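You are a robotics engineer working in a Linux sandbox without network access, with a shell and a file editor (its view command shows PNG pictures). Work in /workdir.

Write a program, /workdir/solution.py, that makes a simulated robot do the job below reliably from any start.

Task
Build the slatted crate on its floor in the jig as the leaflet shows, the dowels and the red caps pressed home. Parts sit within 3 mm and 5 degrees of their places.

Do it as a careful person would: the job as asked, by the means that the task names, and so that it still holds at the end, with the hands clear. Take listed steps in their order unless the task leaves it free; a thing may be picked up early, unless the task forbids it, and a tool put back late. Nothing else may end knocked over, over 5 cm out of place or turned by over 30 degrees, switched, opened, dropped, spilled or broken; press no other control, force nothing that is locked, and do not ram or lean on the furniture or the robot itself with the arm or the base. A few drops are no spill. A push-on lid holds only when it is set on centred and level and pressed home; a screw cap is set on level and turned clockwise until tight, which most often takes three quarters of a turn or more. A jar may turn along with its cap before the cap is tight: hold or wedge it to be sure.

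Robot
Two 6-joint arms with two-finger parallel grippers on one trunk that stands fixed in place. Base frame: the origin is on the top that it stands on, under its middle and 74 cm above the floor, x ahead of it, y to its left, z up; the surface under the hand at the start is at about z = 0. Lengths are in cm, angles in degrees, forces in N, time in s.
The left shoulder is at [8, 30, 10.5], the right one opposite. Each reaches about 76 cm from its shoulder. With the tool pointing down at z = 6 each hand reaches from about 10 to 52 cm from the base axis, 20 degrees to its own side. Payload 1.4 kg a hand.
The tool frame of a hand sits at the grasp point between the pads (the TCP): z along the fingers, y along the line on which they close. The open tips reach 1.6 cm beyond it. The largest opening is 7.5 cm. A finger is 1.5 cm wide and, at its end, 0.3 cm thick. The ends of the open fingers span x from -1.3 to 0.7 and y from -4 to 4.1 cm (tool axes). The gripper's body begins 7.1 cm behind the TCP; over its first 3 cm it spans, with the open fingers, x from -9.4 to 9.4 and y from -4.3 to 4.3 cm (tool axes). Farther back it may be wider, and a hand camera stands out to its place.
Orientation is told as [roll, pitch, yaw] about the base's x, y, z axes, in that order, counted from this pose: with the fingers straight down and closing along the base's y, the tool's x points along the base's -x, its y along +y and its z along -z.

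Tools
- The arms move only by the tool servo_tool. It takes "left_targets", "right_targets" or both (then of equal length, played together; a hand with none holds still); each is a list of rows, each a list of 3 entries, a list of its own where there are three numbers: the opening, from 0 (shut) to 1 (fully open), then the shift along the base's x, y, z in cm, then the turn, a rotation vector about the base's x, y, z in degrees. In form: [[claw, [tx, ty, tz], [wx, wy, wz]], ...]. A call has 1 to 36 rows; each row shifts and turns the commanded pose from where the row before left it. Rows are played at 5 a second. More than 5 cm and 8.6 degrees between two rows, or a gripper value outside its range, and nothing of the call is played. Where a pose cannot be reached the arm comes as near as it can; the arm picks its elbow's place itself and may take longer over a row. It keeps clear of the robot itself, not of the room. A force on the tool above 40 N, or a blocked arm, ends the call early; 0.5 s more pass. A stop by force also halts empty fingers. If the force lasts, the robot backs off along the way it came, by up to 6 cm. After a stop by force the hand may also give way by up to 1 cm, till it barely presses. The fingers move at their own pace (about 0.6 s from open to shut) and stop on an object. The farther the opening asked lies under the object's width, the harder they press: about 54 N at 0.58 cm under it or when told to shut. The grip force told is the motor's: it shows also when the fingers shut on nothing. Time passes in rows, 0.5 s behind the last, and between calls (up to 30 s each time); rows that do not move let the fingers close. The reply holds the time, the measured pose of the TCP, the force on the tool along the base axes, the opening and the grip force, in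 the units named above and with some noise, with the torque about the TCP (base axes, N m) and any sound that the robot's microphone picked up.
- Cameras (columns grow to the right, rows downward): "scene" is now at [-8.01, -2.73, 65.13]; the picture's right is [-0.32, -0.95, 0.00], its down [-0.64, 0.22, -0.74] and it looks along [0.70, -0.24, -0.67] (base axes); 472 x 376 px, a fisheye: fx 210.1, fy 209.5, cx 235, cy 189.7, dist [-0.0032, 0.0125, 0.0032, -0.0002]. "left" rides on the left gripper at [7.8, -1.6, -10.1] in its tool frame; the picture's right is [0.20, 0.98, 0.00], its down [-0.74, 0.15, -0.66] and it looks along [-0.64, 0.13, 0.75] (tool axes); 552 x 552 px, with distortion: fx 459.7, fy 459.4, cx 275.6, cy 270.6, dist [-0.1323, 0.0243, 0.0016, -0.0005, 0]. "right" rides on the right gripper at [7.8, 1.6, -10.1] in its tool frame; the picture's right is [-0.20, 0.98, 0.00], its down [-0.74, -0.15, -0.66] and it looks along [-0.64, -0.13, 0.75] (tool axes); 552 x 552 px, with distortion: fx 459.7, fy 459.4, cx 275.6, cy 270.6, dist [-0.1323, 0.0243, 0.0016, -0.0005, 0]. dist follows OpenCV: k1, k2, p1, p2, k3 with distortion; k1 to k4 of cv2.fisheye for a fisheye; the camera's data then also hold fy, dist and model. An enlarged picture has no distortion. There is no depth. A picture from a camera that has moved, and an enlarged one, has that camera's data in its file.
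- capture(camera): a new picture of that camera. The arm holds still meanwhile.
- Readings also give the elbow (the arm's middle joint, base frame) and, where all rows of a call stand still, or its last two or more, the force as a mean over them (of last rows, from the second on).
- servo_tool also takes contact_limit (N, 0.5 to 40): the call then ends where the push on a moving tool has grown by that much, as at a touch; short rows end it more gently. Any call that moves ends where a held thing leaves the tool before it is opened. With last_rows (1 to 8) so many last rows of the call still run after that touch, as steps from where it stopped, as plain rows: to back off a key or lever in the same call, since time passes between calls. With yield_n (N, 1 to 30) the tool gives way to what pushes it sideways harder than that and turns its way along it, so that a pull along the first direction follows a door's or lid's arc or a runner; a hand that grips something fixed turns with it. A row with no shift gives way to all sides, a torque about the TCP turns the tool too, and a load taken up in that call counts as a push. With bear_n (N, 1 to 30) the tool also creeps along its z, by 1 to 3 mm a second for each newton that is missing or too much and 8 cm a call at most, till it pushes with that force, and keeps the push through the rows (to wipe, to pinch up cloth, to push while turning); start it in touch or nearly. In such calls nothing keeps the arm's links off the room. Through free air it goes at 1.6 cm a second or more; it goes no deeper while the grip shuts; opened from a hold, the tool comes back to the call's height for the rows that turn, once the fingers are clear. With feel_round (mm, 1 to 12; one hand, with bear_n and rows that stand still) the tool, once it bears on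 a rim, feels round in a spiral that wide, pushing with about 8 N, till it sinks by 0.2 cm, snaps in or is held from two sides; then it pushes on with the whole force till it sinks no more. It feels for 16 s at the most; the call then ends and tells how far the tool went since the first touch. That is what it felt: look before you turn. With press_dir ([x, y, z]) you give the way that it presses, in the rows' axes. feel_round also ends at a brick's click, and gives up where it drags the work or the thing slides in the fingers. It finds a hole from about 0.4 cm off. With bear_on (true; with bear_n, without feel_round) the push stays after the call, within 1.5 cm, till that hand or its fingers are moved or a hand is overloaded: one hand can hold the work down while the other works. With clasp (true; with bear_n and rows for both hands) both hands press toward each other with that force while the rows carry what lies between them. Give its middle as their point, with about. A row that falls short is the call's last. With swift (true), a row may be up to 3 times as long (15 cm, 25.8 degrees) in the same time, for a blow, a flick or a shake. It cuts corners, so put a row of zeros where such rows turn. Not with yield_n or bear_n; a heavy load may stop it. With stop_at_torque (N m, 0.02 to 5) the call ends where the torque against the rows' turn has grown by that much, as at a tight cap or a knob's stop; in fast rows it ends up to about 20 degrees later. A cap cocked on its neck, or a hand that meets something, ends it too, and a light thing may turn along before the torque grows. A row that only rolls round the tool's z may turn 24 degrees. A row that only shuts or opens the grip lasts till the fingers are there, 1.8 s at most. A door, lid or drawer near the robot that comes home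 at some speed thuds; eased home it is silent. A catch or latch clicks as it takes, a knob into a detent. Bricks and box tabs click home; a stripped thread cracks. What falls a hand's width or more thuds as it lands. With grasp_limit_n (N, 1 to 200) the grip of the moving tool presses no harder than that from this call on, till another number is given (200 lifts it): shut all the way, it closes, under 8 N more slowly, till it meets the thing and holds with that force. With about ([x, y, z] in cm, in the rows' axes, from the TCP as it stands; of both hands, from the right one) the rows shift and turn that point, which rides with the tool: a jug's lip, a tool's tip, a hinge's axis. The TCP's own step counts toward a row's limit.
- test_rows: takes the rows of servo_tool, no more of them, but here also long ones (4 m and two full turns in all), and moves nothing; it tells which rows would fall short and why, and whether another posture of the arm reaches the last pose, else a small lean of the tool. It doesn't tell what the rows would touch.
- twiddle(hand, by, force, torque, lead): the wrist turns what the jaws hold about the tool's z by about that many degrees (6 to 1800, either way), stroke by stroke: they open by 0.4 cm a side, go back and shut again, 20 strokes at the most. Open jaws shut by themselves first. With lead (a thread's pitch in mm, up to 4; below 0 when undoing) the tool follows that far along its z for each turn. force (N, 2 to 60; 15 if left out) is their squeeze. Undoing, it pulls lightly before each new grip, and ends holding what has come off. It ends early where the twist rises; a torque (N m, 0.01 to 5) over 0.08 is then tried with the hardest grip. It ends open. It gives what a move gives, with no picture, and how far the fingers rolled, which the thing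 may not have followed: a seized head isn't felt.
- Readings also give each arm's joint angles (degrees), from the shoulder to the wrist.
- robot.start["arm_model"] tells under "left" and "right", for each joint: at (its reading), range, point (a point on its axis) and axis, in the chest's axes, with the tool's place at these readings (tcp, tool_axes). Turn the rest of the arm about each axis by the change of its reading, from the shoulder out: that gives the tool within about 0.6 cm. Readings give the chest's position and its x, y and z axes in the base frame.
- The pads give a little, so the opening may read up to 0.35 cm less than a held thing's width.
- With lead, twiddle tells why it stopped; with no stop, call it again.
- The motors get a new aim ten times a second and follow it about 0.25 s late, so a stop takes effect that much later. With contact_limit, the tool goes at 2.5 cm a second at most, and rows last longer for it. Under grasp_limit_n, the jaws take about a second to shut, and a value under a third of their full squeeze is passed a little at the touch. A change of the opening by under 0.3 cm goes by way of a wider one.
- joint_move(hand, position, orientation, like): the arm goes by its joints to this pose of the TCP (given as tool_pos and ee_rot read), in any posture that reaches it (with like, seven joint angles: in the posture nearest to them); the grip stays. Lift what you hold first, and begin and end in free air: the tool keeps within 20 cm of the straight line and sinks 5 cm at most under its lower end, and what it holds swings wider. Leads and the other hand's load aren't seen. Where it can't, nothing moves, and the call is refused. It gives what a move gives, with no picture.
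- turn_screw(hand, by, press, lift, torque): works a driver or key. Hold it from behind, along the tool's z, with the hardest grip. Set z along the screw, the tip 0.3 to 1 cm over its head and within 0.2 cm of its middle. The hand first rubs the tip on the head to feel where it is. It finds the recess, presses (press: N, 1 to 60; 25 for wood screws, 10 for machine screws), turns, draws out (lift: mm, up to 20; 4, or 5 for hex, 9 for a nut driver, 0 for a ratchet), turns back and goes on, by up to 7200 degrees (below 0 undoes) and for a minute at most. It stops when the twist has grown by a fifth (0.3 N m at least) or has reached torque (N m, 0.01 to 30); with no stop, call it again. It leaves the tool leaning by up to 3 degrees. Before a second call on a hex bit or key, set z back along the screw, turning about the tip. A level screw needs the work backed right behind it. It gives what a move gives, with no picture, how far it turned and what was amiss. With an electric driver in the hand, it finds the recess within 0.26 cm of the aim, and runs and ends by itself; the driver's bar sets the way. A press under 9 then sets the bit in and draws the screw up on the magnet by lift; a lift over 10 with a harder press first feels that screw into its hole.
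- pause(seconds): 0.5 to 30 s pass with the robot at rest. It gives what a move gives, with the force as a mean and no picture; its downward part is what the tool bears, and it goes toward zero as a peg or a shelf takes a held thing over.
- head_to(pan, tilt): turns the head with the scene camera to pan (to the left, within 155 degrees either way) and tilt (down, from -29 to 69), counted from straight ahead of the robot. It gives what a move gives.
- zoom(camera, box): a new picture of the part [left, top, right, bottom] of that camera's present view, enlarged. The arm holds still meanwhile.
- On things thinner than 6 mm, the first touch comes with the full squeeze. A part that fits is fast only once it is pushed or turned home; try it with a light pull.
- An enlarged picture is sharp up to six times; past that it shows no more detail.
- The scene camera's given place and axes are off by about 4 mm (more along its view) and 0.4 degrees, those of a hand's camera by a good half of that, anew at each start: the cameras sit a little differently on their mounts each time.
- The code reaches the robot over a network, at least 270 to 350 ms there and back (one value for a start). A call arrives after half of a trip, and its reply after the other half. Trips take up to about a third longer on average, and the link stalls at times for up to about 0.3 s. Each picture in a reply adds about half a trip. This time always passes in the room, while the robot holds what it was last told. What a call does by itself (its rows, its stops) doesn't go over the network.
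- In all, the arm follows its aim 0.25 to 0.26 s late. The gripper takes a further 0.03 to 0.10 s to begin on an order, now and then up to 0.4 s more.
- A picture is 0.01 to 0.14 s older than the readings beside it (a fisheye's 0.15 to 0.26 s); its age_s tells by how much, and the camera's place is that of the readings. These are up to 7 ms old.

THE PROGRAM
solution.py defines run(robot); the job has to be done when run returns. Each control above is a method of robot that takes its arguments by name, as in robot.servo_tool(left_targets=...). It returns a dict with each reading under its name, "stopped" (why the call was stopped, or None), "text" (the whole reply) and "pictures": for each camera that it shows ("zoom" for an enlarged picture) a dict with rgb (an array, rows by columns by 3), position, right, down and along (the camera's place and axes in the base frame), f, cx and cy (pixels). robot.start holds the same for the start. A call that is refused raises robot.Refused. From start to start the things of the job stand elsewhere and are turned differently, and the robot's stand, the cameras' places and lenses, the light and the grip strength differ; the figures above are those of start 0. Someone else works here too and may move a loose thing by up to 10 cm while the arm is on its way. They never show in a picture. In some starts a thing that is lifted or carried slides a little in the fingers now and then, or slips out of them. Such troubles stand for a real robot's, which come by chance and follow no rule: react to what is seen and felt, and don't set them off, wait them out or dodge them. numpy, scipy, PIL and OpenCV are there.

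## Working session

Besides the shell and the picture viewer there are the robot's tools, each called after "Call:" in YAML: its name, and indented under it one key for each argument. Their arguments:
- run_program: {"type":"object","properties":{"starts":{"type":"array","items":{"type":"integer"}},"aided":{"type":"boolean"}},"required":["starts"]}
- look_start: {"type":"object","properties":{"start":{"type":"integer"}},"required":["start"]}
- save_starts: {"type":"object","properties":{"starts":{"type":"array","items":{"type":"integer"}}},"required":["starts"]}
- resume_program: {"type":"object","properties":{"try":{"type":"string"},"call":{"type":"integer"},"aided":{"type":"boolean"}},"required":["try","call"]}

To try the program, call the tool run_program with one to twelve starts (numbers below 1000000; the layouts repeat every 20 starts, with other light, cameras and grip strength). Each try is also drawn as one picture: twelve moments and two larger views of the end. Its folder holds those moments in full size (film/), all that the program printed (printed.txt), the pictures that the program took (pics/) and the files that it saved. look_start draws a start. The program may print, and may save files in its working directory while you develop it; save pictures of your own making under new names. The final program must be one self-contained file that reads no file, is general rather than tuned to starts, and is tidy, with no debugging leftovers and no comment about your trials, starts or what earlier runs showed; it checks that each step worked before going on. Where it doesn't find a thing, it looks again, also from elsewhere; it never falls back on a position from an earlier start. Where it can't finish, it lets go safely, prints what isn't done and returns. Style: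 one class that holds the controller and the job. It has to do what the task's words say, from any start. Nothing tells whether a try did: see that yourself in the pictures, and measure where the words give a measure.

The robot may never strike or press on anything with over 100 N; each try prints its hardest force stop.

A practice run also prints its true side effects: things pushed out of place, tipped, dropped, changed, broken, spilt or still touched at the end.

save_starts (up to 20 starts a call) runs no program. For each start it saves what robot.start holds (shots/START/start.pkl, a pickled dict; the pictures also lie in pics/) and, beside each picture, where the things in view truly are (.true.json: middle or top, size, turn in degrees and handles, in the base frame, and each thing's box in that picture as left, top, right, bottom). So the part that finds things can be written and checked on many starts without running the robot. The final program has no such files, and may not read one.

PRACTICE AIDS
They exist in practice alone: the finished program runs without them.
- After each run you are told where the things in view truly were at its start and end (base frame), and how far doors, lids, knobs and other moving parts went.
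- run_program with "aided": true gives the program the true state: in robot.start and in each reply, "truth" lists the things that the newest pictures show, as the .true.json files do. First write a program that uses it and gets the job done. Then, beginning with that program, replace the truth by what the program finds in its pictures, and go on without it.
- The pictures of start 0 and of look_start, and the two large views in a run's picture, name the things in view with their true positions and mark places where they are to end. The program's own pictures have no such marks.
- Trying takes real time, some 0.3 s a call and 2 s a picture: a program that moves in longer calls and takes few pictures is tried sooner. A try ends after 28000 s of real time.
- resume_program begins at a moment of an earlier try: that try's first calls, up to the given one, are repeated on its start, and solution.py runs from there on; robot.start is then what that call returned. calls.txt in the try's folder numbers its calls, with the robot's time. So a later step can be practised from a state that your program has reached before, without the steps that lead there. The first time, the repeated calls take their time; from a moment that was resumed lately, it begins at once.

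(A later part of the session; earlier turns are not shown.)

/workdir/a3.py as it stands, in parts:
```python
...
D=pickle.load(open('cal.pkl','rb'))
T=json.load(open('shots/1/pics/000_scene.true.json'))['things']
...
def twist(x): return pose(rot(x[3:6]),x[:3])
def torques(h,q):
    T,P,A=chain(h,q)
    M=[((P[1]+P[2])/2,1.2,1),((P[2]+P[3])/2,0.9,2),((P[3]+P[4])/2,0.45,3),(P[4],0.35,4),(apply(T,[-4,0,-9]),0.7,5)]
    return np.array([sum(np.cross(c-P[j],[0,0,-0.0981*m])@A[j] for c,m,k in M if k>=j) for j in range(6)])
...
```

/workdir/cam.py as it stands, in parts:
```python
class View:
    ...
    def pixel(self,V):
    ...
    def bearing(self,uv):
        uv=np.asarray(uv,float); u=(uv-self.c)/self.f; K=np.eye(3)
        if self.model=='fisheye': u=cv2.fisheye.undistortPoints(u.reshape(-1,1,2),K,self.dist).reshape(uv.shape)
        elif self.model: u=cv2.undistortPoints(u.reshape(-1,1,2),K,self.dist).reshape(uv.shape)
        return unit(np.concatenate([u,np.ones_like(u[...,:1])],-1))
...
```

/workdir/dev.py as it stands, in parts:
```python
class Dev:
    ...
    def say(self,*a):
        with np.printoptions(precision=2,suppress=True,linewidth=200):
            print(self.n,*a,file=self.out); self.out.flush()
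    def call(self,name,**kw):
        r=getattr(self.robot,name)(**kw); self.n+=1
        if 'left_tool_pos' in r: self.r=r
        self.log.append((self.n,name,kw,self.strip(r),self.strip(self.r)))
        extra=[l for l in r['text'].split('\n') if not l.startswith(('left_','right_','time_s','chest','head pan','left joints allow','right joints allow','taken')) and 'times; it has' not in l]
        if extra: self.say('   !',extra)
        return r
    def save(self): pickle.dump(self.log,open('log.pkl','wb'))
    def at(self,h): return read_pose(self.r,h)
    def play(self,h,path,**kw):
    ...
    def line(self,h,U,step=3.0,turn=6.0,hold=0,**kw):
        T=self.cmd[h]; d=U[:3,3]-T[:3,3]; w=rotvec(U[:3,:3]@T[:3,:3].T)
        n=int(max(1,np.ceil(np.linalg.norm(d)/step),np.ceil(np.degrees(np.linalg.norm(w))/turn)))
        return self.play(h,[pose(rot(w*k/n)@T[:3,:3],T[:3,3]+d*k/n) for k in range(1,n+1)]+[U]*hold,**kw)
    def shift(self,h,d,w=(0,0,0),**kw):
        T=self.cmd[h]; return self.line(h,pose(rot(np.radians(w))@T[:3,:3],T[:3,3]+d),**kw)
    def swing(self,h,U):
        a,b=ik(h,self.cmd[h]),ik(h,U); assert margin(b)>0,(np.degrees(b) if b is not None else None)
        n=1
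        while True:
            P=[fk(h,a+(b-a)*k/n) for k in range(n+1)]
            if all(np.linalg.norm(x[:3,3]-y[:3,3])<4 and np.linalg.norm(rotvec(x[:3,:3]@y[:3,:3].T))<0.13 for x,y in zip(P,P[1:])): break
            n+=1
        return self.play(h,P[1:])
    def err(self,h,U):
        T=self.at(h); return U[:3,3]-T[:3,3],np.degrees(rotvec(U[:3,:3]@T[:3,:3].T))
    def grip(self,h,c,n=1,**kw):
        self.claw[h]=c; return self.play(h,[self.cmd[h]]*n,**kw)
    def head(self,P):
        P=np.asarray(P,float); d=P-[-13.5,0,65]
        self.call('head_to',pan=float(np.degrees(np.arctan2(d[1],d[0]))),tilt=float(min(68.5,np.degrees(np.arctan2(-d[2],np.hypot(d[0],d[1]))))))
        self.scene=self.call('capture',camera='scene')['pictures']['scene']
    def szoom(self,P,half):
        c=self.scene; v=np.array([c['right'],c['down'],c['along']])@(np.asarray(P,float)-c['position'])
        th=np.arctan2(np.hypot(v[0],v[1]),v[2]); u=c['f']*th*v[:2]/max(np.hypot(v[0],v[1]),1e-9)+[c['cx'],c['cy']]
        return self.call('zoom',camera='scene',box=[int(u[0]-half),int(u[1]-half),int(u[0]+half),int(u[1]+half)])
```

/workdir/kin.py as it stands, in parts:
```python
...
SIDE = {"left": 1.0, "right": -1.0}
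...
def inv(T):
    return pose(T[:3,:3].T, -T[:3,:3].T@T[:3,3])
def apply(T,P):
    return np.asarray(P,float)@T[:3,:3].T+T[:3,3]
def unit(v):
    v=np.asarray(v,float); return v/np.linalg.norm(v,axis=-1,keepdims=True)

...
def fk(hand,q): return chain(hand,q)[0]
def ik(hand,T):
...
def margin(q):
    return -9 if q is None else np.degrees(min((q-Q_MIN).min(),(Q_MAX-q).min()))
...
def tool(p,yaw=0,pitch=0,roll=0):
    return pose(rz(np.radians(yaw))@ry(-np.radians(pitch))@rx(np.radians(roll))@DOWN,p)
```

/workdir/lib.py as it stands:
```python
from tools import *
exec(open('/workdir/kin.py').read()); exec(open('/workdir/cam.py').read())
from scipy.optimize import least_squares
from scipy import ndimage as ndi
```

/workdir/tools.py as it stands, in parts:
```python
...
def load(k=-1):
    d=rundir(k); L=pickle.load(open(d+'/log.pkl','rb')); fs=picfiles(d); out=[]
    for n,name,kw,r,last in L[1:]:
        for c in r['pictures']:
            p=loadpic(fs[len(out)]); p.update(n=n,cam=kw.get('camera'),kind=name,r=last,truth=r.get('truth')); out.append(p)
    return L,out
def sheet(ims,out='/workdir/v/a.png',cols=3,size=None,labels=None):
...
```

```bash
cd /workdir; cat > a5.py <<'EOF'
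from a3 import *
for s in ['006_start1','006_start41']:
  W,X,sig,dat=pickle.load(open(f'cal3_{s}.pkl','rb'))
  for j,h in enumerate(SIDE):
    x=X[30*j:30*j+30]*sig; qs,ts,dr,M,I,B,_=dat[h]; Mx=M@twist(x[6:12])
    Q=qs+x[:6]+x[12:18]*ts+x[18:24]*dr+x[24:30]*np.tanh(ts/0.05)
    K=[k for k in range(len(Q)) if len(I[k])>=4]; C=[fk(h,Q[k])@Mx for k in K]
    for use in (0,1):
        def f(y):
            R=[]
            for n,k in enumerate(K):
                V=apply(inv(C[n]@twist(y[4+6*n:10+6*n])),W[I[k]]); u=V[:,:2]/V[:,2:]
                u=u*(1+use*(y[0]+y[3]*(u**2).sum(1,keepdims=True)))+use*y[1:3]
                R.append((u-B[k][:,:2]/B[k][:,2:]).ravel()*460)
            return np.r_[np.concatenate(R),y*1.0]
        r=least_squares(f,np.zeros(4+6*len(K)),loss='soft_l1',f_scale=0.5,x_scale='jac',max_nfev=30)
        e=r.fun[:-len(r.x)]; print(s,h,use,len(K),'rms px',np.sqrt((e**2).sum()/(len(e)-6*len(K))).round(2),r.x[:4]*[100,460,460,100])
    d=r.x[4:].reshape(-1,6); print('   pose resid',d[:,:3].std(0),np.degrees(d[:,3:].std(0)))
  # scene
  obs=[(View(p),np.array([x[0] for x in H]),p['r']['head pan, tilt']) for p,H in D[s] if p['cam']=='scene']
  for v,uv,hp in obs: print(hp,v.T[:3,3],np.degrees([np.arctan2(v.T[1,2],v.T[0,2]),np.arcsin(-v.T[2,2])]))
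  I=[(v.bearing(uv)@unit(apply(inv(v.T),W)).T).argmax(1) for v,uv,_ in obs]
  def g(y): return np.r_[np.concatenate([(v.pixel(apply(inv(v.T@twist(y)),W[i]))-uv).ravel() for (v,uv,_),i in zip(obs,I)]),y/np.r_[[.4]*3,[.007]*3]*0.2]
  r=least_squares(g,np.zeros(6),loss='cauchy',f_scale=1,x_scale='jac'); print('scene',r.x[:3],np.degrees(r.x[3:]),np.linalg.norm(r.fun[:-6].reshape(-1,2),axis=1))
EOF
time python3 a5.py
```

```text
006_start1 left 0 30 rms px 0.27 [0. 0. 0. 0.]
006_start1 left 1 30 rms px 0.24 [-0.1  -1.18 -1.65  0.26]
   pose resid [0.13 0.12 0.07] [0.29 0.26 0.24]
006_start1 right 0 17 rms px 0.27 [0. 0. 0. 0.]
006_start1 right 1 17 rms px 0.25 [ 0.11 -0.4  -1.53  0.47]
   pose resid [0.12 0.11 0.08] [0.19 0.23 0.26]
[11.7, 51.8] [-8.55  1.54 63.77] [11.7  51.81]
[36.8, 43.3] [-9.31  5.01 64.96] [36.82 43.32]
[-11.5, 46.4] [-8.06 -1.61 64.51] [-11.5   46.44]
[-15.7, 64.8] [-10.09  -1.66  62.2 ] [-15.72  64.83]
[35.1, 61.2] [-10.61   3.79  62.61] [35.1  61.18]
scene [ 0.12 -0.46 -0.23] [-0.78  0.15  0.29] [0.3  0.33 0.08 0.41 0.45 0.29 0.39 0.44 0.73 0.42 0.27 0.32 0.36 0.32 0.51 0.54 1.24 0.36 0.89 0.58 0.59 0.54 0.11 0.94 0.81 0.34 0.32 0.25 0.31 1.28 0.18 0.91 0.33 0.24]
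006_start41 left 0 30 rms px 0.24 [0. 0. 0. 0.]
006_start41 left 1 30 rms px 0.22 [-0.07 -0.91 -1.05  0.32]
   pose resid [0.12 0.13 0.06] [0.29 0.21 0.23]
006_start41 right 0 17 rms px 0.33 [0. 0. 0. 0.]
006_start41 right 1 17 rms px 0.32 [ 0.13 -0.3  -1.32  0.39]
   pose resid [0.14 0.09 0.09] [0.17 0.27 0.3 ]
[11.6, 51.8] [-8.55  1.53 63.78] [11.62 51.81]
[36.8, 43.3] [-9.31  5.   64.97] [36.82 43.29]
[-11.7, 46.5] [-8.07 -1.64 64.5 ] [-11.7   46.54]
[-15.8, 64.9] [-10.09  -1.67  62.21] [-15.78  64.88]
[35.0, 61.2] [-10.6    3.78  62.62] [35.05 61.16]
scene [ 0.21 -0.01 -0.28] [-0.41 -0.26  0.51] [0.29 0.24 0.11 0.55 0.52 0.22 0.37 0.45 1.   0.59 0.27 0.26 0.23 0.28 0.24 0.65 0.45 0.47 0.41 1.22 0.22 0.75 0.51 0.54 0.29 0.83 1.03 0.4  0.63 0.65 0.16 1.35 0.33 0.99 0.31
 0.42]
real	0m10.837s
user	0m19.459s
sys	0m0.084s
```

```bash
cd /workdir
python3 - <<'EOF'
from a3 import *
W,X,sig,dat=pickle.load(open('cal3_006_start1.pkl','rb'))
import inspect
s="CAL={'left':np.array(%s),'right':np.array(%s)}\n"%((X[:30]*sig).round(5).tolist(),(X[30:60]*sig).round(5).tolist())
s+=inspect.getsource(torques)+'''
def dq(h,q):
    x=CAL[h]; t=torques(h,q); return x[:6]+x[12:18]*t+x[24:30]*np.tanh(t/0.05)
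def told(h,T):
    q=ik(h,T); return fk(h,q-dq(h,q))
def true(h,T):
    q=ik(h,T); return fk(h,q+dq(h,q))
BAND=np.radians([.1,.25,.25,.35,.6,.65])
def settle(d,h,U,n=4):
    g=ik(h,U)
    for i in range(n):
        e=g-ik(h,d.at(h))
        if np.linalg.norm(d.err(h,U)[0])<0.05 and np.abs(e).max()<0.003: break
        d.play(h,[fk(h,g+BAND*np.clip(e/np.radians(0.12),-1,1)*(abs(e)>np.radians(0.05)))])
        d.say('  settle',*d.err(h,U))
def st(d,h,tag):
    T=true(h,d.at(h)); d.say(tag,T[:3,3],'cmd-read',d.err(h,d.cmd[h])[0],d.r[h+'_wrist_force'],d.r[h+'_finger_gap'],d.r[h+'_gripper_force'])
def tr(d,r,name):
    d.say('   truth',[(t['centre'],t['yaw'],t['tilt'],t['foot_top_z']) for t in r.get('truth') or [] if name in t['name']])
def run(robot):
    d=Dev(robot)
    try: job(d)
    finally: d.save()
'''
open('cal1.py','w').write(s)
EOF
cat > e.py <<'EOF'
def job(d):
    h='right'
    d.shift(h,[0,0,11],[0,-30,0]); d.head([35,0,8])
    for x,hole,pit,off in [(23.8,(29.3,0),20,0),(28.8,(41.3,0),25,0.3)]:
        d.claw[h]=0.5
        d.swing(h,told(h,tool([x,-31,18],0,pit))); d.call('capture',camera=h)
        U=told(h,tool([x,-31,10],0,pit)); d.line(h,U,step=1.5); settle(d,h,U); d.call('capture',camera=h)
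        d.grip(h,0); st(d,h,'grip'); tr(d,d.call('capture',camera=h),'corner')
        d.shift(h,[0,0,6],step=1); st(d,h,'lift'); tr(d,d.call('capture',camera=h),'corner')
        yaw=np.degrees(np.arctan2(hole[1]+30,hole[0]-6))
        d.swing(h,told(h,tool([*hole,16],yaw,pit)))
        U=told(h,tool([hole[0]+off,hole[1],9.4+2.83+0.5],yaw,pit)); d.line(h,U,step=1); settle(d,h,U); st(d,h,'hover')
        tr(d,d.call('capture',camera=h),'corner'); d.szoom([35,0,8],39)
        if not off:
            for i in range(4):
                d.shift(h,[0,0,-0.25]); st(d,h,'down')
        r=d.play(h,[d.cmd[h]]*5,bear_n=15,feel_round=5,press_dir=[0,0,-1]); st(d,h,'felt'); d.say(r['time_s'])
        tr(d,d.call('capture',camera=h),'corner')
        for i in range(12):
            r=d.shift(h,[0,0,-0.25]); st(d,h,'down')
            if r['stopped'] or r[h+'_wrist_force'][2]>30: break
        tr(d,d.call('capture',camera=h),'corner')
        d.line(h,d.at(h)); st(d,h,'relax')
        d.grip(h,0.5); st(d,h,'open'); d.line(h,told(h,tool([*hole,18],yaw,pit)),step=1.5)
        tr(d,d.szoom([35,0,8],39),'corner')
        d.swing(h,told(h,tool([25,-20,22],20,25)))
    tr(d,d.szoom([35,0,8],39),'corner')
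EOF
cat kin.py dev.py cal1.py e.py > solution.py
```

```text
(no output)
```

Call:
run_program:
  starts: [1]
  aided: true

```text
start 1: the program ran to its end; ended at 104 s after 87 calls; force stops 0; side effects: none; picture: runs/007_start1/film.png
truly, at the start (base frame, cm): long drilled slat middle [13.0, 50.6, 0.8], turned -134.0 degrees; long drilled slat middle [38.3, 40.0, 0.8], turned -91.0 degrees; short drilled slat middle [9.2, -6.5, 0.8], turned 85.0 degrees; short drilled slat middle [55.6, 1.6, 0.8], turned 92.0 degrees; green slat middle [28.4, 40.1, 0.8], turned -86.0 degrees; green slat middle [45.2, 42.0, 0.8], turned -88.0 degrees; short drilled slat middle [48.8, -7.5, 0.8], turned 74.0 degrees; short drilled slat middle [24.3, -16.8, 0.8], turned -130.0 degrees; long drilled slat middle [50.4, 41.9, 0.8], turned -90.0 degrees; long drilled slat middle [33.3, 40.0, 0.8], turned -90.0 degrees; crate handle middle [38.8, -16.1, 2.3], turned 70.0 degrees; crate handle middle [58.6, -31.1, 2.3], turned 14.0 degrees; corner dowel middle [23.8, -31.0, 6.8], turned -90.0 degrees; corner dowel middle [28.8, -30.9, 6.8], turned -91.0 degrees; corner dowel middle [33.8, -31.0, 6.8], turned -85.0 degrees; corner dowel middle [38.8, -31.0, 6.8], turned -90.0 degrees
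truly, at the end (base frame, cm): long drilled slat middle [13.0, 50.6, 0.8], turned -134.0 degrees; long drilled slat middle [38.3, 40.0, 0.8], turned -91.0 degrees; short drilled slat middle [9.2, -6.5, 0.8], turned 85.0 degrees; short drilled slat middle [55.6, 1.6, 0.8], turned 92.0 degrees; green slat middle [28.4, 40.1, 0.8], turned -86.0 degrees; green slat middle [45.2, 42.0, 0.8], turned -88.0 degrees; short drilled slat middle [48.8, -7.5, 0.8], turned 74.0 degrees; short drilled slat middle [24.3, -16.8, 0.8], turned -130.0 degrees; long drilled slat middle [50.4, 41.9, 0.8], turned -90.0 degrees; long drilled slat middle [33.3, 40.0, 0.8], turned -90.0 degrees; crate handle middle [38.8, -16.1, 2.3], turned 70.0 degrees; crate handle middle [58.6, -31.1, 2.3], turned 14.0 degrees; corner dowel middle [29.5, 0.2, 7.4], turned -36.0 degrees; corner dowel middle [41.6, 0.2, 7.4], turned -51.0 degrees; corner dowel middle [33.8, -31.0, 6.8], turned -85.0 degrees; corner dowel middle [38.8, -31.0, 6.8], turned -90.0 degrees
```

```bash
cd /workdir; d=$(ls -d runs/* | tail -1); cat $d/log.txt | cut -c1-330; python3 -c "
from tools import *
L,P=load()
print(len(P))
sheet([P[i]['rgb'] for i in [1,2,4,5,6,8,14,17,-1]],size=440)
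"
```

```text
7   settle [0.05 0.01 0.04] [-0.01 -0.2   0.19]
8   settle [ 0.02 -0.04  0.03] [-0.01 -0.1  -0.21]
9   settle [ 0.02 -0.    0.07] [ 0.07 -0.3  -0.07]
10   settle [0.02 0.03 0.02] [-0.01 -0.1  -0.01]
12 grip [ 23.79 -31.13  10.02] cmd-read [0.02 0.25 0.05] [0.9, -0.3, 0.0] 0.86 58.0
13    truth [([23.8, -30.9, 6.8], -90.0, 1, [0.6, 13.0]), ([28.8, -30.9, 6.8], -91.0, 0, [0.6, 13.0]), ([33.8, -31.0, 6.8], -85.0, 0, [0.6, 13.0]), ([38.8, -31.0, 6.8], -90.0, 0, [0.6, 13.0])]
14 lift [ 24.19 -31.08  16.05] cmd-read [-0.35  0.2   0.01] [-2.2, 1.4, -2.9] 0.86 58.5
15    truth [([24.0, -30.7, 12.8], -90.0, 1, [6.6, 19.0]), ([28.8, -30.9, 6.8], -91.0, 0, [0.6, 13.0]), ([33.8, -31.0, 6.8], -85.0, 0, [0.6, 13.0]), ([38.8, -31.0, 6.8], -90.0, 0, [0.6, 13.0])]
18   settle [0.09 0.11 0.14] [ 0.36 -0.39  0.02]
19   settle [0.03 0.04 0.06] [0.18 0.02 0.19]
20   settle [ 0.   -0.03 -0.01] [-0.02 -0.06 -0.18]
20 hover [29.3   0.03 12.74] cmd-read [-0.01  0.1   0.11] [-2.1, -0.7, -1.4] 0.86 57.9
21    truth [([29.3, 0.3, 9.8], -38.0, 1, [3.6, 16.0]), ([28.8, -30.9, 6.8], -91.0, 0, [0.6, 13.0]), ([33.8, -31.0, 6.8], -85.0, 0, [0.6, 13.0]), ([38.8, -31.0, 6.8], -90.0, 0, [0.6, 13.0])]
23 down [29.26 -0.05 12.55] cmd-read [0.03 0.18 0.05] [0.8, 2.2, 1.9] 0.86 58.2
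24 down [29.27 -0.05 12.35] cmd-read [ 0.02  0.18 -0.  ] [1.3, 1.7, 1.8] 0.86 58.0
25 down [29.26 -0.08 12.02] cmd-read [0.03 0.21 0.08] [0.4, 2.4, 1.6] 0.86 58.3
26 down [29.26 -0.05 11.78] cmd-read [0.03 0.18 0.07] [1.3, 2.4, 2.3] 0.86 57.9
27    ! ['the right tool went since the first touch: [-0.04, -0.07, -0.54]', 'stopped in row 5 (right hand): it sank and bears again, or is held from two sides; the commanded pose is now the measured one']
27 felt [29.23 -0.2  10.75] cmd-read [0. 0. 0.] [-1.4, -1.9, 1.6] 0.86 57.8
27 33.7
28    truth [([29.3, 0.1, 7.8], -37.0, 1, [1.6, 14.0]), ([28.8, -30.9, 6.8], -91.0, 0, [0.6, 13.0]), ([33.8, -31.0, 6.8], -85.0, 0, [0.6, 13.0]), ([38.8, -31.0, 6.8], -90.0, 0, [0.6, 13.0])]
29 down [29.22 -0.21 10.73] cmd-read [ 0.01  0.01 -0.23] [0.1, 1.6, 6.8] 0.86 57.9
30 down [29.21 -0.25 10.66] cmd-read [ 0.02  0.05 -0.41] [0.9, 0.3, 13.7] 0.86 58.3
31 down [29.18 -0.26 10.56] cmd-read [ 0.05  0.06 -0.56] [-0.7, -0.8, 17.9] 0.86 58.2
32 down [29.17 -0.28 10.51] cmd-read [ 0.06  0.08 -0.76] [-1.5, -1.5, 19.2] 0.86 58.1
33    ! ['heard: snap']
33 down [29.19 -0.27 10.15] cmd-read [ 0.04  0.07 -0.65] [-2.0, -1.4, 15.1] 0.86 58.0
34 down [29.19 -0.28 10.07] cmd-read [ 0.04  0.08 -0.82] [-2.3, -1.2, 20.7] 0.86 57.8
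35 down [29.19 -0.22  9.97] cmd-read [ 0.04  0.02 -0.97] [-1.9, -2.5, 23.8] 0.86 58.5
36 down [29.26 -0.19  9.75] cmd-read [-0.03 -0.01 -1.  ] [-3.3, -3.2, 24.1] 0.86 58.1
37 down [29.29 -0.17  9.61] cmd-read [-0.06 -0.03 -1.11] [-4.7, -2.9, 24.2] 0.86 57.9
38 down [29.34 -0.02  9.42] cmd-read [-0.11 -0.18 -1.17] [-2.6, -3.3, 25.8] 0.86 57.6
39 down [29.53  0.11  9.31] cmd-read [-0.3  -0.31 -1.32] [-2.8, -3.1, 27.9] 0.86 58.4
40 down [29.64  0.28  9.22] cmd-read [-0.42 -0.48 -1.48] [-4.1, -4.6, 30.8] 0.86 57.6
41    truth [([29.7, 0.6, 7.3], -36.0, 7, [1.1, 13.5]), ([28.8, -30.9, 6.8], -91.0, 0, [0.6, 13.0]), ([33.8, -31.0, 6.8], -85.0, 0, [0.6, 13.0]), ([38.8, -31.0, 6.8], -90.0, 0, [0.6, 13.0])]
42 relax [29.9   0.57  9.93] cmd-read [-0.26 -0.29 -0.71] [-3.5, -4.6, 13.4] 0.86 58.1
43 open [29.75  0.41  9.27] cmd-read [-0.11 -0.13 -0.05] [-1.8, -1.4, 1.2] 3.75 0.0
45    truth [([29.5, 0.2, 7.4], -36.0, 2, [1.2, 13.6]), ([28.8, -30.9, 6.8], -91.0, 0, [0.6, 13.0]), ([33.8, -31.0, 6.8], -85.0, 0, [0.6, 13.0]), ([38.8, -31.0, 6.8], -90.0, 0, [0.6, 13.0])]
50   settle [ 0.11 -0.02  0.09] [-0.12 -0.47  0.03]
51   settle [0.03 0.   0.06] [ 0.09 -0.09 -0.08]
52   settle [0.02 0.03 0.15] [-0.02 -0.38  0.08]
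53   settle [-0.    0.05  0.05] [-0.01 -0.18  0.08]
55 grip [ 28.8  -31.2    9.99] cmd-read [0.05 0.23 0.16] [2.5, -0.6, 0.2] 0.86 58.1
56    truth [([29.5, 0.2, 7.4], -36.0, 2, [1.2, 13.6]), ([28.8, -30.9, 6.8], -91.0, 1, [0.6, 13.0]), ([33.8, -31.0, 6.8], -85.0, 0, [0.6, 13.0]), ([38.8, -31.0, 6.8], -90.0, 0, [0.6, 13.0])]
57 lift [ 29.18 -31.13  16.01] cmd-read [-0.31  0.16  0.13] [-1.9, 0.6, -2.8] 0.86 58.2
58    truth [([29.5, 0.2, 7.4], -36.0, 2, [1.2, 13.6]), ([29.0, -30.9, 12.9], -91.0, 1, [6.7, 19.1]), ([33.8, -31.0, 6.8], -85.0, 0, [0.6, 13.0]), ([38.8, -31.0, 6.8], -90.0, 0, [0.6, 13.0])]
61   settle [0.08 0.15 0.31] [ 0.43 -0.68 -0.1 ]
62   settle [0.08 0.14 0.3 ] [ 0.65 -0.51  0.12]
63   settle [0.08 0.07 0.22] [ 0.31 -0.52  0.1 ]
64   settle [0.1  0.12 0.27] [ 0.38 -0.46 -0.06]
64 hover [41.5  -0.12 12.46] cmd-read [0.21 0.05 0.36] [6.0, 5.2, 2.6] 0.86 58.3
65    truth [([29.5, 0.2, 7.4], -36.0, 2, [1.2, 13.6]), ([41.5, 0.1, 9.5], -51.0, 1, [3.3, 15.7]), ([33.8, -31.0, 6.8], -85.0, 0, [0.6, 13.0]), ([38.8, -31.0, 6.8], -90.0, 0, [0.6, 13.0])]
67    ! ['the right tool went since the first touch: [-0.04, -0.03, -0.52]', 'stopped in row 5 (right hand): it sank and bears again, or is held from two sides; the commanded pose is now the measured one']
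67 felt [41.34 -0.1  10.66] cmd-read [0. 0. 0.] [3.5, 3.6, 6.1] 0.86 58.5
67 82.3
68    truth [([29.5, 0.2, 7.4], -36.0, 2, [1.2, 13.6]), ([41.4, 0.1, 7.8], -50.0, 1, [1.6, 14.0]), ([33.8, -31.0, 6.8], -85.0, 0, [0.6, 13.0]), ([38.8, -31.0, 6.8], -90.0, 0, [0.6, 13.0])]
69 down [41.3  -0.09 10.63] cmd-read [ 0.04 -0.01 -0.22] [2.8, 2.5, 8.7] 0.86 57.6
70 down [41.26 -0.12 10.58] cmd-read [ 0.08  0.02 -0.42] [2.2, 0.7, 11.4] 0.86 57.3
71 down [41.21 -0.12 10.53] cmd-read [ 0.13  0.02 -0.62] [1.0, 0.5, 14.2] 0.86 58.3
72 down [41.25 -0.16 10.43] cmd-read [ 0.09  0.06 -0.77] [0.5, 0.6, 17.5] 0.86 58.1
73 down [41.21 -0.18 10.35] cmd-read [ 0.13  0.08 -0.94] [-0.5, -1.5, 19.2] 0.86 57.6
74    ! ['heard: snap']
74 down [41.28 -0.18 10.03] cmd-read [ 0.06  0.08 -0.87] [-2.7, -2.2, 15.7] 0.86 58.3
75 down [41.25 -0.18  9.92] cmd-read [ 0.09  0.08 -1.01] [-3.0, -0.9, 19.2] 0.86 57.4
76 down [41.34 -0.11  9.85] cmd-read [ 0.    0.01 -1.19] [-2.9, -2.7, 21.9] 0.86 58.2
77 down [41.51 -0.    9.79] cmd-read [-0.17 -0.1  -1.38] [-2.9, -2.6, 23.3] 0.86 58.3
78 down [41.71  0.16  9.67] cmd-read [-0.37 -0.26 -1.51] [-4.6, -4.0, 24.0] 0.86 57.6
79 down [41.78  0.25  9.52] cmd-read [-0.44 -0.35 -1.61] [-4.3, -3.2, 24.1] 0.86 57.7
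80 down [41.85  0.24  9.35] cmd-read [-0.51 -0.34 -1.69] [-3.9, -3.4, 24.9] 0.86 57.4
81    truth [([29.5, 0.2, 7.4], -36.0, 1, [1.2, 13.6]), ([41.8, 0.4, 7.3], -51.0, 6, [1.1, 13.5]), ([33.8, -31.0, 6.8], -85.0, 0, [0.6, 13.0]), ([38.8, -31.0, 6.8], -90.0, 0, [0.6, 13.0])]
82 relax [41.95  0.37  9.89] cmd-read [-0.1  -0.13 -0.55] [-4.4, -3.8, 8.8] 0.86 58.0
83 open [41.83  0.18  9.33] cmd-read [0.02 0.06 0.02] [-3.0, -1.5, -1.0] 3.75 0.1
85    truth [([29.5, 0.2, 7.4], -36.0, 1, [1.2, 13.6]), ([41.6, 0.2, 7.4], -51.0, 2, [1.2, 13.6]), ([33.8, -31.0, 6.8], -85.0, 0, [0.6, 13.0]), ([38.8, -31.0, 6.8], -90.0, 0, [0.6, 13.0])]
87    truth [([29.5, 0.2, 7.4], -36.0, 1, [1.2, 13.6]), ([41.6, 0.2, 7.4], -51.0, 2, [1.2, 13.6]), ([33.8, -31.0, 6.8], -85.0, 0, [0.6, 13.0]), ([38.8, -31.0, 6.8], -90.0, 0, [0.6, 13.0])]
20
```

View /workdir/v/a.png

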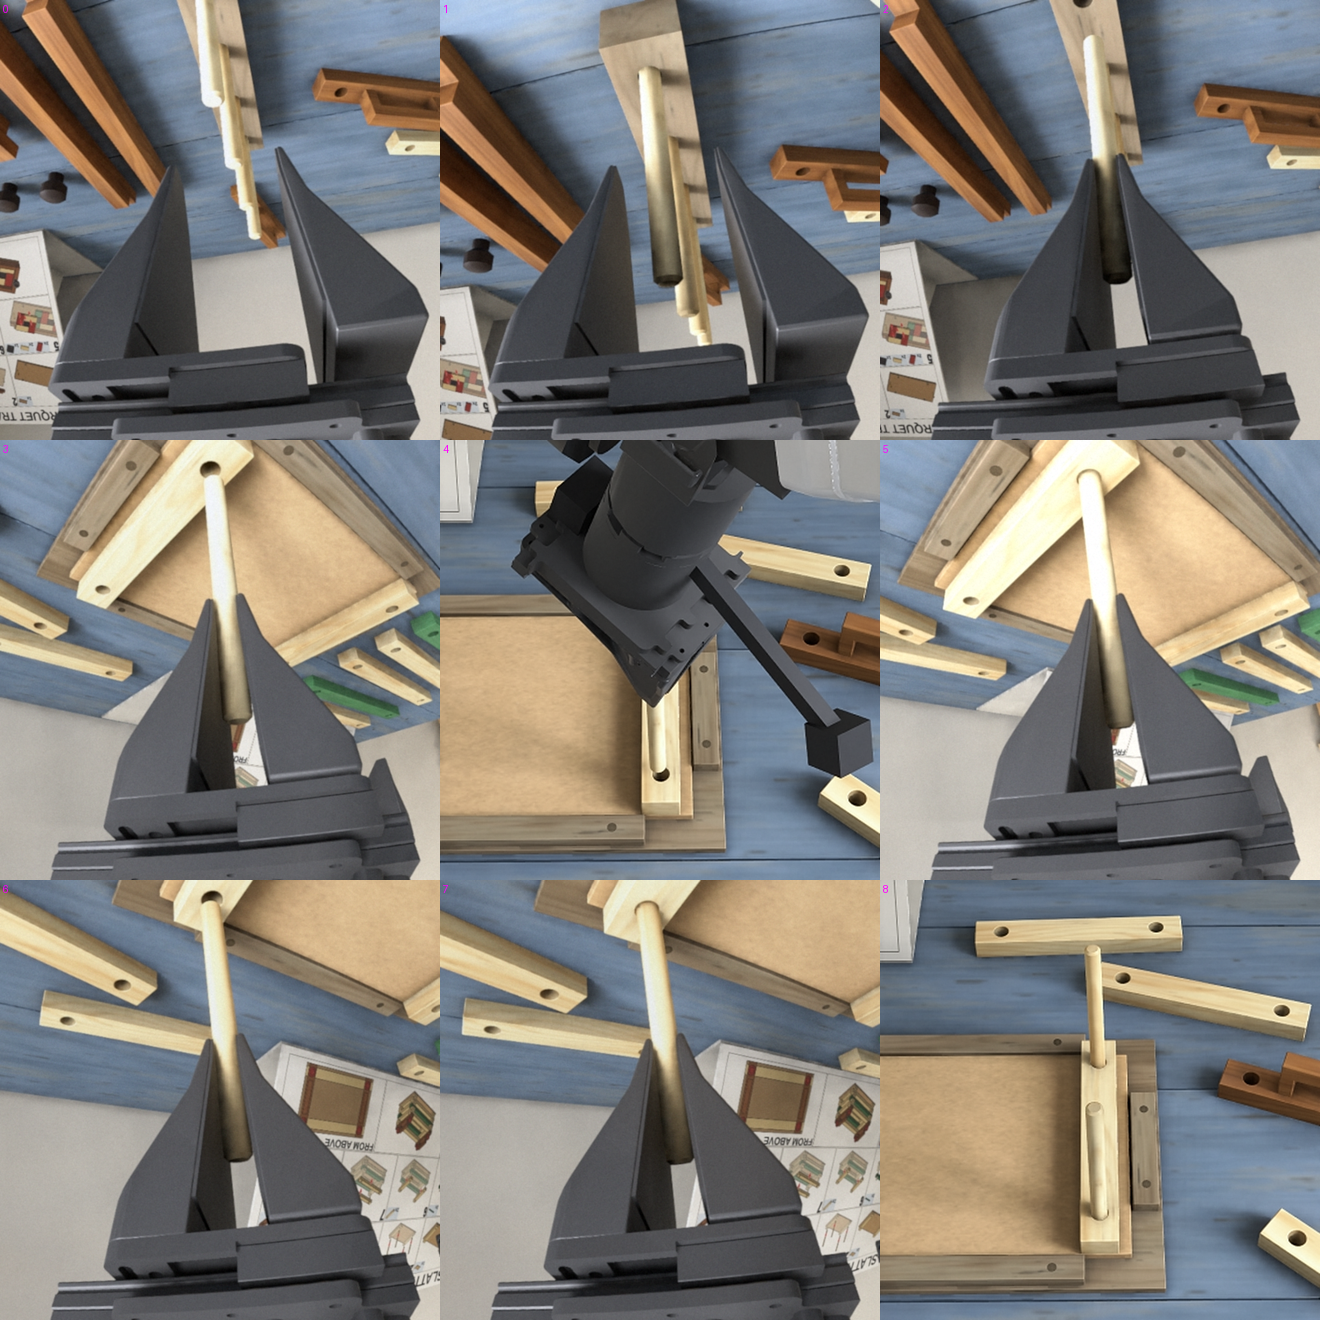

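```bash
cd /workdir
cat > e.py <<'EOF'
def near(d,r,name,p):
    d.say('   truth',[(t['centre'],t['yaw'],t['tilt'],t['foot_top_z']) for t in r.get('truth') or [] if any(n in t['name'] for n in name.split()) and np.linalg.norm(np.array(t['centre'][:2])-p[:2])<9])
def job(d):
    h='right'
    d.shift(h,[0,0,11],[0,-30,0]); d.head([35,0,8])
    def look(): near(d,d.szoom([35,0,8],39),'corner short cap',np.array([35.3,0]))
    for x,hole,pit in [(23.8,(41.3,0),27),(28.8,(29.3,0),20)]:
        d.claw[h]=0.5
        d.swing(h,told(h,tool([x,-31,18],0,pit)))
        U=told(h,tool([x,-31.1,10],0,pit)); d.line(h,U,step=1.5)
        d.grip(h,0); d.shift(h,[0,0,6],step=1)
        yaw=np.degrees(np.arctan2(hole[1]+30,hole[0]-6))
        d.swing(h,told(h,tool([*hole,16],yaw,pit)))
        U=told(h,tool([hole[0],hole[1]-0.1,9.4+2.83+0.3],yaw,pit)); d.line(h,U,step=1)
        r=d.play(h,[d.cmd[h]]*5,bear_n=15,feel_round=5,press_dir=[0,0,-1]); st(d,h,'felt'); look()
        T0=d.at(h)
        for i in range(12):
            r=d.shift(h,[0,0,-0.25])
            if 'snap' in r['text']: break
        st(d,h,'snap'); look()
        T0[2,3]-=0.4; d.line(h,T0); st(d,h,'relax'); look()
        d.grip(h,0.5); look()
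        if x>25:
            for v in [(0.5,0,0),(-0.5,0,0),(0,0.5,0),(0,0,0)]:
                d.grip(h,0); d.shift(h,v); st(d,h,('bent',v)); look(); d.grip(h,0.5); look(); d.line(h,T0)
        d.line(h,told(h,tool([*hole,18],yaw,pit)),step=1.5)
        d.swing(h,told(h,tool([25,-20,22],20,25)))
    look(); d.call('pause',seconds=10); look()
    pit=28
    d.claw[h]=0.6
    d.swing(h,told(h,tool([24.3,-16.8,8],50,pit))); d.call('capture',camera=h)
    d.line(h,told(h,tool([24.3,-16.8,2.0],50,pit)),step=1); d.call('capture',camera=h); st(d,h,'pre'); d.grip(h,0); st(d,h,'grip')
    d.shift(h,[0,0,16]); d.swing(h,told(h,tool([35.3,0,17.5],0,pit)))
    U=told(h,tool([35.3,0,16.2],0,pit)); d.line(h,U,step=1); settle(d,h,U); st(d,h,'hover')
    r=d.call('capture',camera=h); look()
    t=[t for t in r['truth'] if 'short' in t['name'] and t['centre'][2]>10][0]; d.say(t)
    U[:2,3]+=np.array([35.3,0])-t['centre'][:2]; settle(d,h,U); look()
    for i in range(8):
        d.shift(h,[0,0,-0.3]); st(d,h,'down')
    look(); d.call('capture',camera=h)
    r=d.shift(h,[0,0,-3],step=0.5,contact_limit=10); st(d,h,'down'); look()
    d.grip(h,0.6); look(); d.line(h,told(h,tool([35.3,0,17.5],0,pit)))
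    d.swing(h,told(h,tool([19.6,-2.1,17],64,15))); d.line(h,told(h,tool([19.6,-2.1,7],64,15))); d.call('capture',camera=h)
    d.line(h,told(h,tool([19.6,-2.1,2.0],64,15)),step=1); d.grip(h,0); st(d,h,'grip'); d.shift(h,[0,0,15])
    d.swing(h,told(h,tool([29.3,0,17],52,15))); U=told(h,tool([29.3,0,16.2],52,15)); d.line(h,U); settle(d,h,U)
    near(d,d.call('capture',camera=h),'cap',np.array([30,0])); look()
    r=d.play(h,[d.cmd[h]]*5,bear_n=10,feel_round=6,press_dir=[0,0,-1]); st(d,h,'felt'); near(d,d.call('capture',camera=h),'cap',np.array([30,0]))
    for i in range(7):
        r=d.shift(h,[0,0,-0.25]); st(d,h,'down')
        if 'snap' in r['text']: break
    d.line(h,d.at(h)); d.grip(h,0.6); near(d,d.call('capture',camera=h),'cap',np.array([30,0])); d.shift(h,[0,0,3]); d.swing(h,told(h,tool([25,-20,22],20,25))); look()
EOF
cat kin.py dev.py cal1.py e.py > solution.py; python3 -c "
from lib import *
print(margin(ik('right',tool([35.3,0,17.5],0,28))),margin(ik('right',tool([29.3,0,17.5],52,15))))"
```

```text
15.695532246937548 11.113672818255463
```

Call:
run_program:
  starts: [1]
  aided: true

```text
start 1: the program ran to its end; ended at 192 s after 142 calls; force stops 0; side effects: none; picture: runs/008_start1/film.png
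truly, at the start (base frame, cm): long drilled slat middle [13.0, 50.6, 0.8], turned -134.0 degrees; long drilled slat middle [38.3, 40.0, 0.8], turned -91.0 degrees; short drilled slat middle [9.2, -6.5, 0.8], turned 85.0 degrees; short drilled slat middle [55.6, 1.6, 0.8], turned 92.0 degrees; green slat middle [28.4, 40.1, 0.8], turned -86.0 degrees; green slat middle [45.2, 42.0, 0.8], turned -88.0 degrees; short drilled slat middle [48.8, -7.5, 0.8], turned 74.0 degrees; short drilled slat middle [24.3, -16.8, 0.8], turned -130.0 degrees; long drilled slat middle [50.4, 41.9, 0.8], turned -90.0 degrees; long drilled slat middle [33.3, 40.0, 0.8], turned -90.0 degrees; crate handle middle [38.8, -16.1, 2.3], turned 70.0 degrees; crate handle middle [58.6, -31.1, 2.3], turned 14.0 degrees; corner dowel middle [23.8, -31.0, 6.8], turned -90.0 degrees; corner dowel middle [28.8, -30.9, 6.8], turned -91.0 degrees; corner dowel middle [33.8, -31.0, 6.8], turned -85.0 degrees; corner dowel middle [38.8, -31.0, 6.8], turned -90.0 degrees
truly, at the end (base frame, cm): long drilled slat middle [13.0, 50.6, 0.8], turned -134.0 degrees; long drilled slat middle [38.3, 40.0, 0.8], turned -91.0 degrees; short drilled slat middle [9.2, -6.5, 0.8], turned 85.0 degrees; short drilled slat middle [55.6, 1.6, 0.8], turned 92.0 degrees; green slat middle [28.4, 40.1, 0.8], turned -86.0 degrees; green slat middle [45.2, 42.0, 0.8], turned -88.0 degrees; short drilled slat middle [48.8, -7.5, 0.8], turned 74.0 degrees; short drilled slat middle [35.3, 0.1, 3.6], turned 180.0 degrees; long drilled slat middle [50.4, 41.9, 0.8], turned -90.0 degrees; long drilled slat middle [33.3, 40.0, 0.8], turned -90.0 degrees; crate handle middle [38.8, -16.1, 2.3], turned 70.0 degrees; crate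 handle middle [58.6, -31.1, 2.3], turned 14.0 degrees; corner dowel middle [41.4, 0.0, 7.4], turned -48.0 degrees; corner dowel middle [29.5, 0.2, 7.5], turned -30.0 degrees; corner dowel middle [33.8, -31.0, 6.8], turned -85.0 degrees; corner dowel middle [38.8, -31.0, 6.8], turned -90.0 degrees
```

```bash
cd /workdir; d=$(ls -d runs/* | tail -1); grep -v settle $d/log.txt | cut -c1-230; python3 -c "
from tools import *
L,P=load()
print([(i,p['n'],p['cam']) for i,p in enumerate(P)][-18:])
sheet([P[i]['rgb'] for i in [-15,-14,-13,-12,-10,-9,-5,-4,-1]],size=440)
"
```

```text
5    ! ["right hand out of reach, approached as far as the arm can: row 6 (row 6: the arm would meet the robot's body; short by 0.9 cm and 0.0 degrees)"]
10    ! ['the right tool went since the first touch: [0.24, 0.05, -1.15]', 'stopped in row 5 (right hand): it sank and bears again, or is held from two sides; the commanded pose is now the measured one']
10 felt [41.06 -0.18 11.39] cmd-read [0. 0. 0.] [3.4, 3.3, 7.4] 0.86 58.3
11    truth [([41.3, 0.1, 7.8], -49.0, 1, [1.6, 14.0])]
18    ! ['heard: snap']
18 snap [41.34  0.06 10.68] cmd-read [-0.28 -0.23 -1.04] [-1.7, -2.2, 16.0] 0.86 58.2
19    truth [([41.5, 0.3, 7.4], -48.0, 2, [1.2, 13.6])]
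20 relax [41.42  0.07 11.04] cmd-read [-0.36 -0.25 -0.05] [-5.0, -3.5, -2.3] 0.86 58.1
21    truth [([41.4, 0.2, 7.5], -48.0, 4, [1.3, 13.7])]
23    truth [([41.4, 0.1, 7.4], -48.0, 3, [1.2, 13.6])]
32    ! ['the right tool went since the first touch: [0.27, 0.09, -1.17]', 'stopped in row 5 (right hand): it sank and bears again, or is held from two sides; the commanded pose is now the measured one']
32 felt [29.24 -0.18 10.66] cmd-read [0. 0. 0.] [-0.6, -0.9, 2.0] 0.86 57.6
33    truth [([41.4, 0.1, 7.4], -48.0, 2, [1.2, 13.6]), ([29.4, 0.3, 7.8], -36.0, 3, [1.6, 14.0])]
45 snap [29.86  0.62  9.22] cmd-read [-0.63 -0.8  -1.57] [-1.8, -3.4, 31.2] 0.86 58.1
46    truth [([41.4, 0.1, 7.4], -48.0, 2, [1.2, 13.6]), ([30.0, 1.0, 7.5], -33.0, 12, [1.4, 13.7])]
47 relax [30.02  0.78 10.46] cmd-read [-0.79 -0.96 -0.21] [-2.4, -4.1, -1.4] 0.86 57.7
48    truth [([41.4, 0.2, 7.7], -48.0, 3, [1.5, 13.9]), ([30.0, 1.0, 7.9], -32.0, 11, [1.8, 14.1])]
50    truth [([41.5, 0.2, 7.4], -48.0, 2, [1.2, 13.6]), ([29.4, 0.2, 7.7], -32.0, 1, [1.5, 13.9])]
52 ('bent', (0.5, 0, 0)) [29.48 -0.19 10.21] cmd-read [0.26 0.   0.05] [-4.6, -4.5, 0.3] 0.86 57.6
53    truth [([41.5, 0.2, 7.4], -48.0, 2, [1.2, 13.6]), ([29.5, 0.2, 7.7], -33.0, 2, [1.5, 13.9])]
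55    truth [([41.5, 0.2, 7.4], -48.0, 2, [1.2, 13.6]), ([29.5, 0.2, 7.7], -33.0, 2, [1.5, 13.9])]
58 ('bent', (-0.5, 0, 0)) [28.83 -0.21 10.03] cmd-read [-0.09  0.03  0.24] [3.9, 3.5, 1.3] 0.86 58.6
59    truth [([41.3, 0.1, 7.4], -48.0, 2, [1.2, 13.6]), ([29.2, 0.2, 7.7], -32.0, 1, [1.5, 13.9])]
61    truth [([41.3, 0.1, 7.4], -48.0, 2, [1.2, 13.6]), ([29.2, 0.2, 7.7], -32.0, 1, [1.5, 13.9])]
64 ('bent', (0, 0.5, 0)) [29.15  0.03 10.19] cmd-read [0.09 0.29 0.07] [-2.8, -5.3, 0.2] 0.86 58.5
65    truth [([41.3, 0.1, 7.4], -48.0, 2, [1.2, 13.6]), ([29.3, 0.2, 7.7], -32.0, 2, [1.5, 13.9])]
67    truth [([41.3, 0.1, 7.4], -48.0, 2, [1.2, 13.6]), ([29.3, 0.2, 7.7], -32.0, 2, [1.5, 13.9])]
70 ('bent', (0, 0, 0)) [29.19 -0.27  9.98] cmd-read [0.05 0.09 0.28] [2.1, 4.4, 0.7] 0.86 58.4
71    truth [([41.3, 0.1, 7.4], -48.0, 2, [1.2, 13.6]), ([29.3, 0.2, 7.7], -32.0, 2, [1.5, 13.9])]
73    truth [([41.3, 0.1, 7.4], -48.0, 2, [1.2, 13.6]), ([29.3, 0.2, 7.7], -32.0, 2, [1.5, 13.9])]
77    truth [([41.3, 0.1, 7.4], -48.0, 2, [1.2, 13.6]), ([29.3, 0.2, 7.7], -32.0, 2, [1.5, 13.9])]
79    truth [([41.3, 0.1, 7.4], -48.0, 2, [1.2, 13.6]), ([29.3, 0.2, 7.7], -32.0, 2, [1.5, 13.9])]
83 pre [ 24.11 -17.08   1.89] cmd-read [0.19 0.28 0.12] [-0.5, 0.4, 1.8] 4.48 0.0
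84 grip [ 24.09 -16.92   1.85] cmd-read [0.21 0.12 0.15] [-3.5, -1.2, 2.6] 2.32 58.1
91 hover [35.34 -0.04 16.09] cmd-read [ 0.03 -0.08  0.06] [-4.5, -5.5, -3.8] 2.3 58.2
93    truth [([35.5, 0.0, 15.3], 179.0, 0, [14.5, 16.2]), ([41.3, 0.1, 7.4], -48.0, 2, [1.2, 13.6]), ([29.3, 0.2, 7.7], -32.0, 2, [1.5, 13.9])]
93 {'name': 'short drilled slat', 'centre': [35.5, 0.0, 15.3], 'size': [16.0, 2.4, 1.6], 'yaw': 179.0, 'tilt': 0, 'foot_top_z': [14.5, 16.2]}
98    truth [([35.3, 0.0, 15.4], 179.0, 0, [14.5, 16.2]), ([41.3, 0.1, 7.4], -48.0, 2, [1.2, 13.6]), ([29.3, 0.2, 7.7], -32.0, 2, [1.5, 13.9])]
99 down [35.02 -0.17 15.89] cmd-read [0.2  0.16 0.33] [4.4, 5.6, 2.9] 2.3 57.8
100 down [35.06 -0.2  15.61] cmd-read [0.16 0.19 0.32] [4.1, 6.3, 2.4] 2.3 57.6
101 down [35.05 -0.2  15.54] cmd-read [0.17 0.19 0.09] [3.6, 5.1, 5.1] 2.3 58.1
102 down [35.12 -0.07 15.34] cmd-read [ 0.1   0.06 -0.02] [3.2, 4.1, 6.3] 2.3 58.5
103 down [35.22  0.04 15.19] cmd-read [ 0.   -0.05 -0.17] [3.1, 3.3, 8.4] 2.3 58.2
104 down [35.26  0.11 14.94] cmd-read [-0.04 -0.12 -0.22] [2.6, 2.9, 8.4] 2.3 58.1
105 down [35.27  0.13 14.64] cmd-read [-0.05 -0.14 -0.22] [4.1, 3.2, 7.5] 2.3 57.4
106 down [35.33  0.2  14.52] cmd-read [-0.11 -0.21 -0.4 ] [2.0, 2.9, 11.2] 2.3 58.0
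107    truth [([35.5, 0.3, 13.9], 180.0, 8, [12.0, 15.7]), ([41.3, 0.1, 7.4], -48.0, 1, [1.2, 13.6]), ([29.4, 0.4, 7.7], -32.0, 3, [1.5, 13.9])]
109 down [35.5   0.06 11.34] cmd-read [-0.28 -0.07 -0.22] [1.4, 2.7, 4.7] 2.3 58.2
110    truth [([35.7, 0.1, 10.6], 179.0, 7, [8.8, 12.5]), ([41.5, 0.0, 7.4], -48.0, 3, [1.2, 13.6]), ([29.5, 0.1, 7.7], -31.0, 3, [1.5, 13.9])]
112    truth [([35.3, 0.1, 3.6], 180.0, 0, [2.8, 4.4]), ([41.4, 0.0, 7.4], -48.0, 2, [1.2, 13.6]), ([29.5, 0.1, 7.7], -31.0, 2, [1.5, 13.9])]
118 grip [19.61 -2.32  2.01] cmd-read [-0.01  0.22 -0.01] [-0.5, 0.2, 3.4] 2.27 58.4
126    truth []
127    truth [([35.3, 0.1, 3.6], 180.0, 0, [2.8, 4.4]), ([41.4, 0.0, 7.4], -48.0, 2, [1.2, 13.6]), ([29.5, 0.1, 7.7], -31.0, 2, [1.5, 13.9])]
128    ! ['the right tool went since the first touch: [0.32, -0.18, -0.26]', 'heard: snap', 'stopped in row 5 (right hand): it sank and bears again, or is held from two sides; the commanded pose is now the measured one']
128 felt [29.72 -0.3  15.42] cmd-read [0. 0. 0.] [-0.3, 0.5, 4.0] 2.27 57.9
129    truth []
130 down [29.79 -0.17 15.35] cmd-read [-0.07 -0.13 -0.19] [1.1, 3.3, 9.9] 2.27 57.6
131 down [29.92  0.   15.28] cmd-read [-0.21 -0.3  -0.37] [0.7, 2.7, 11.2] 2.27 58.2
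132 down [30.01  0.11 15.11] cmd-read [-0.3  -0.41 -0.45] [-0.1, 0.6, 3.1] 2.27 58.3
133 down [29.72 -0.2  14.52] cmd-read [-0.01 -0.1  -0.11] [-0.1, 0.2, 3.1] 2.27 57.8
134 down [29.72 -0.22 14.32] cmd-read [-0.01 -0.08 -0.16] [1.3, 2.2, 9.9] 2.27 58.8
135 down [29.75 -0.2  14.23] cmd-read [-0.03 -0.1  -0.32] [0.7, 1.8, 9.9] 2.27 58.3
136 down [29.78 -0.09 14.11] cmd-read [-0.07 -0.21 -0.45] [0.9, 2.0, 12.5] 2.27 57.9
139    truth []
142    truth [([35.3, 0.1, 3.6], 180.0, 0, [2.8, 4.4]), ([41.4, 0.0, 7.4], -48.0, 2, [1.2, 13.6]), ([29.5, 0.2, 7.5], -30.0, 3, [1.3, 13.7])]
[(16, 73, 'scene'), (17, 77, 'scene'), (18, 79, 'scene'), (19, 81, 'right'), (20, 83, 'right'), (21, 92, 'right'), (22, 93, 'scene'), (23, 98, 'scene'), (24, 107, 'scene'), (25, 108, 'right'), (26, 110, 'scene'), (27, 112, 'scene'), (28, 116, 'right'), (29, 126, 'right'), (30, 127, 'scene'), (31, 129, 'right'), (32, 139, 'right'), (33, 142, 'scene')]
```

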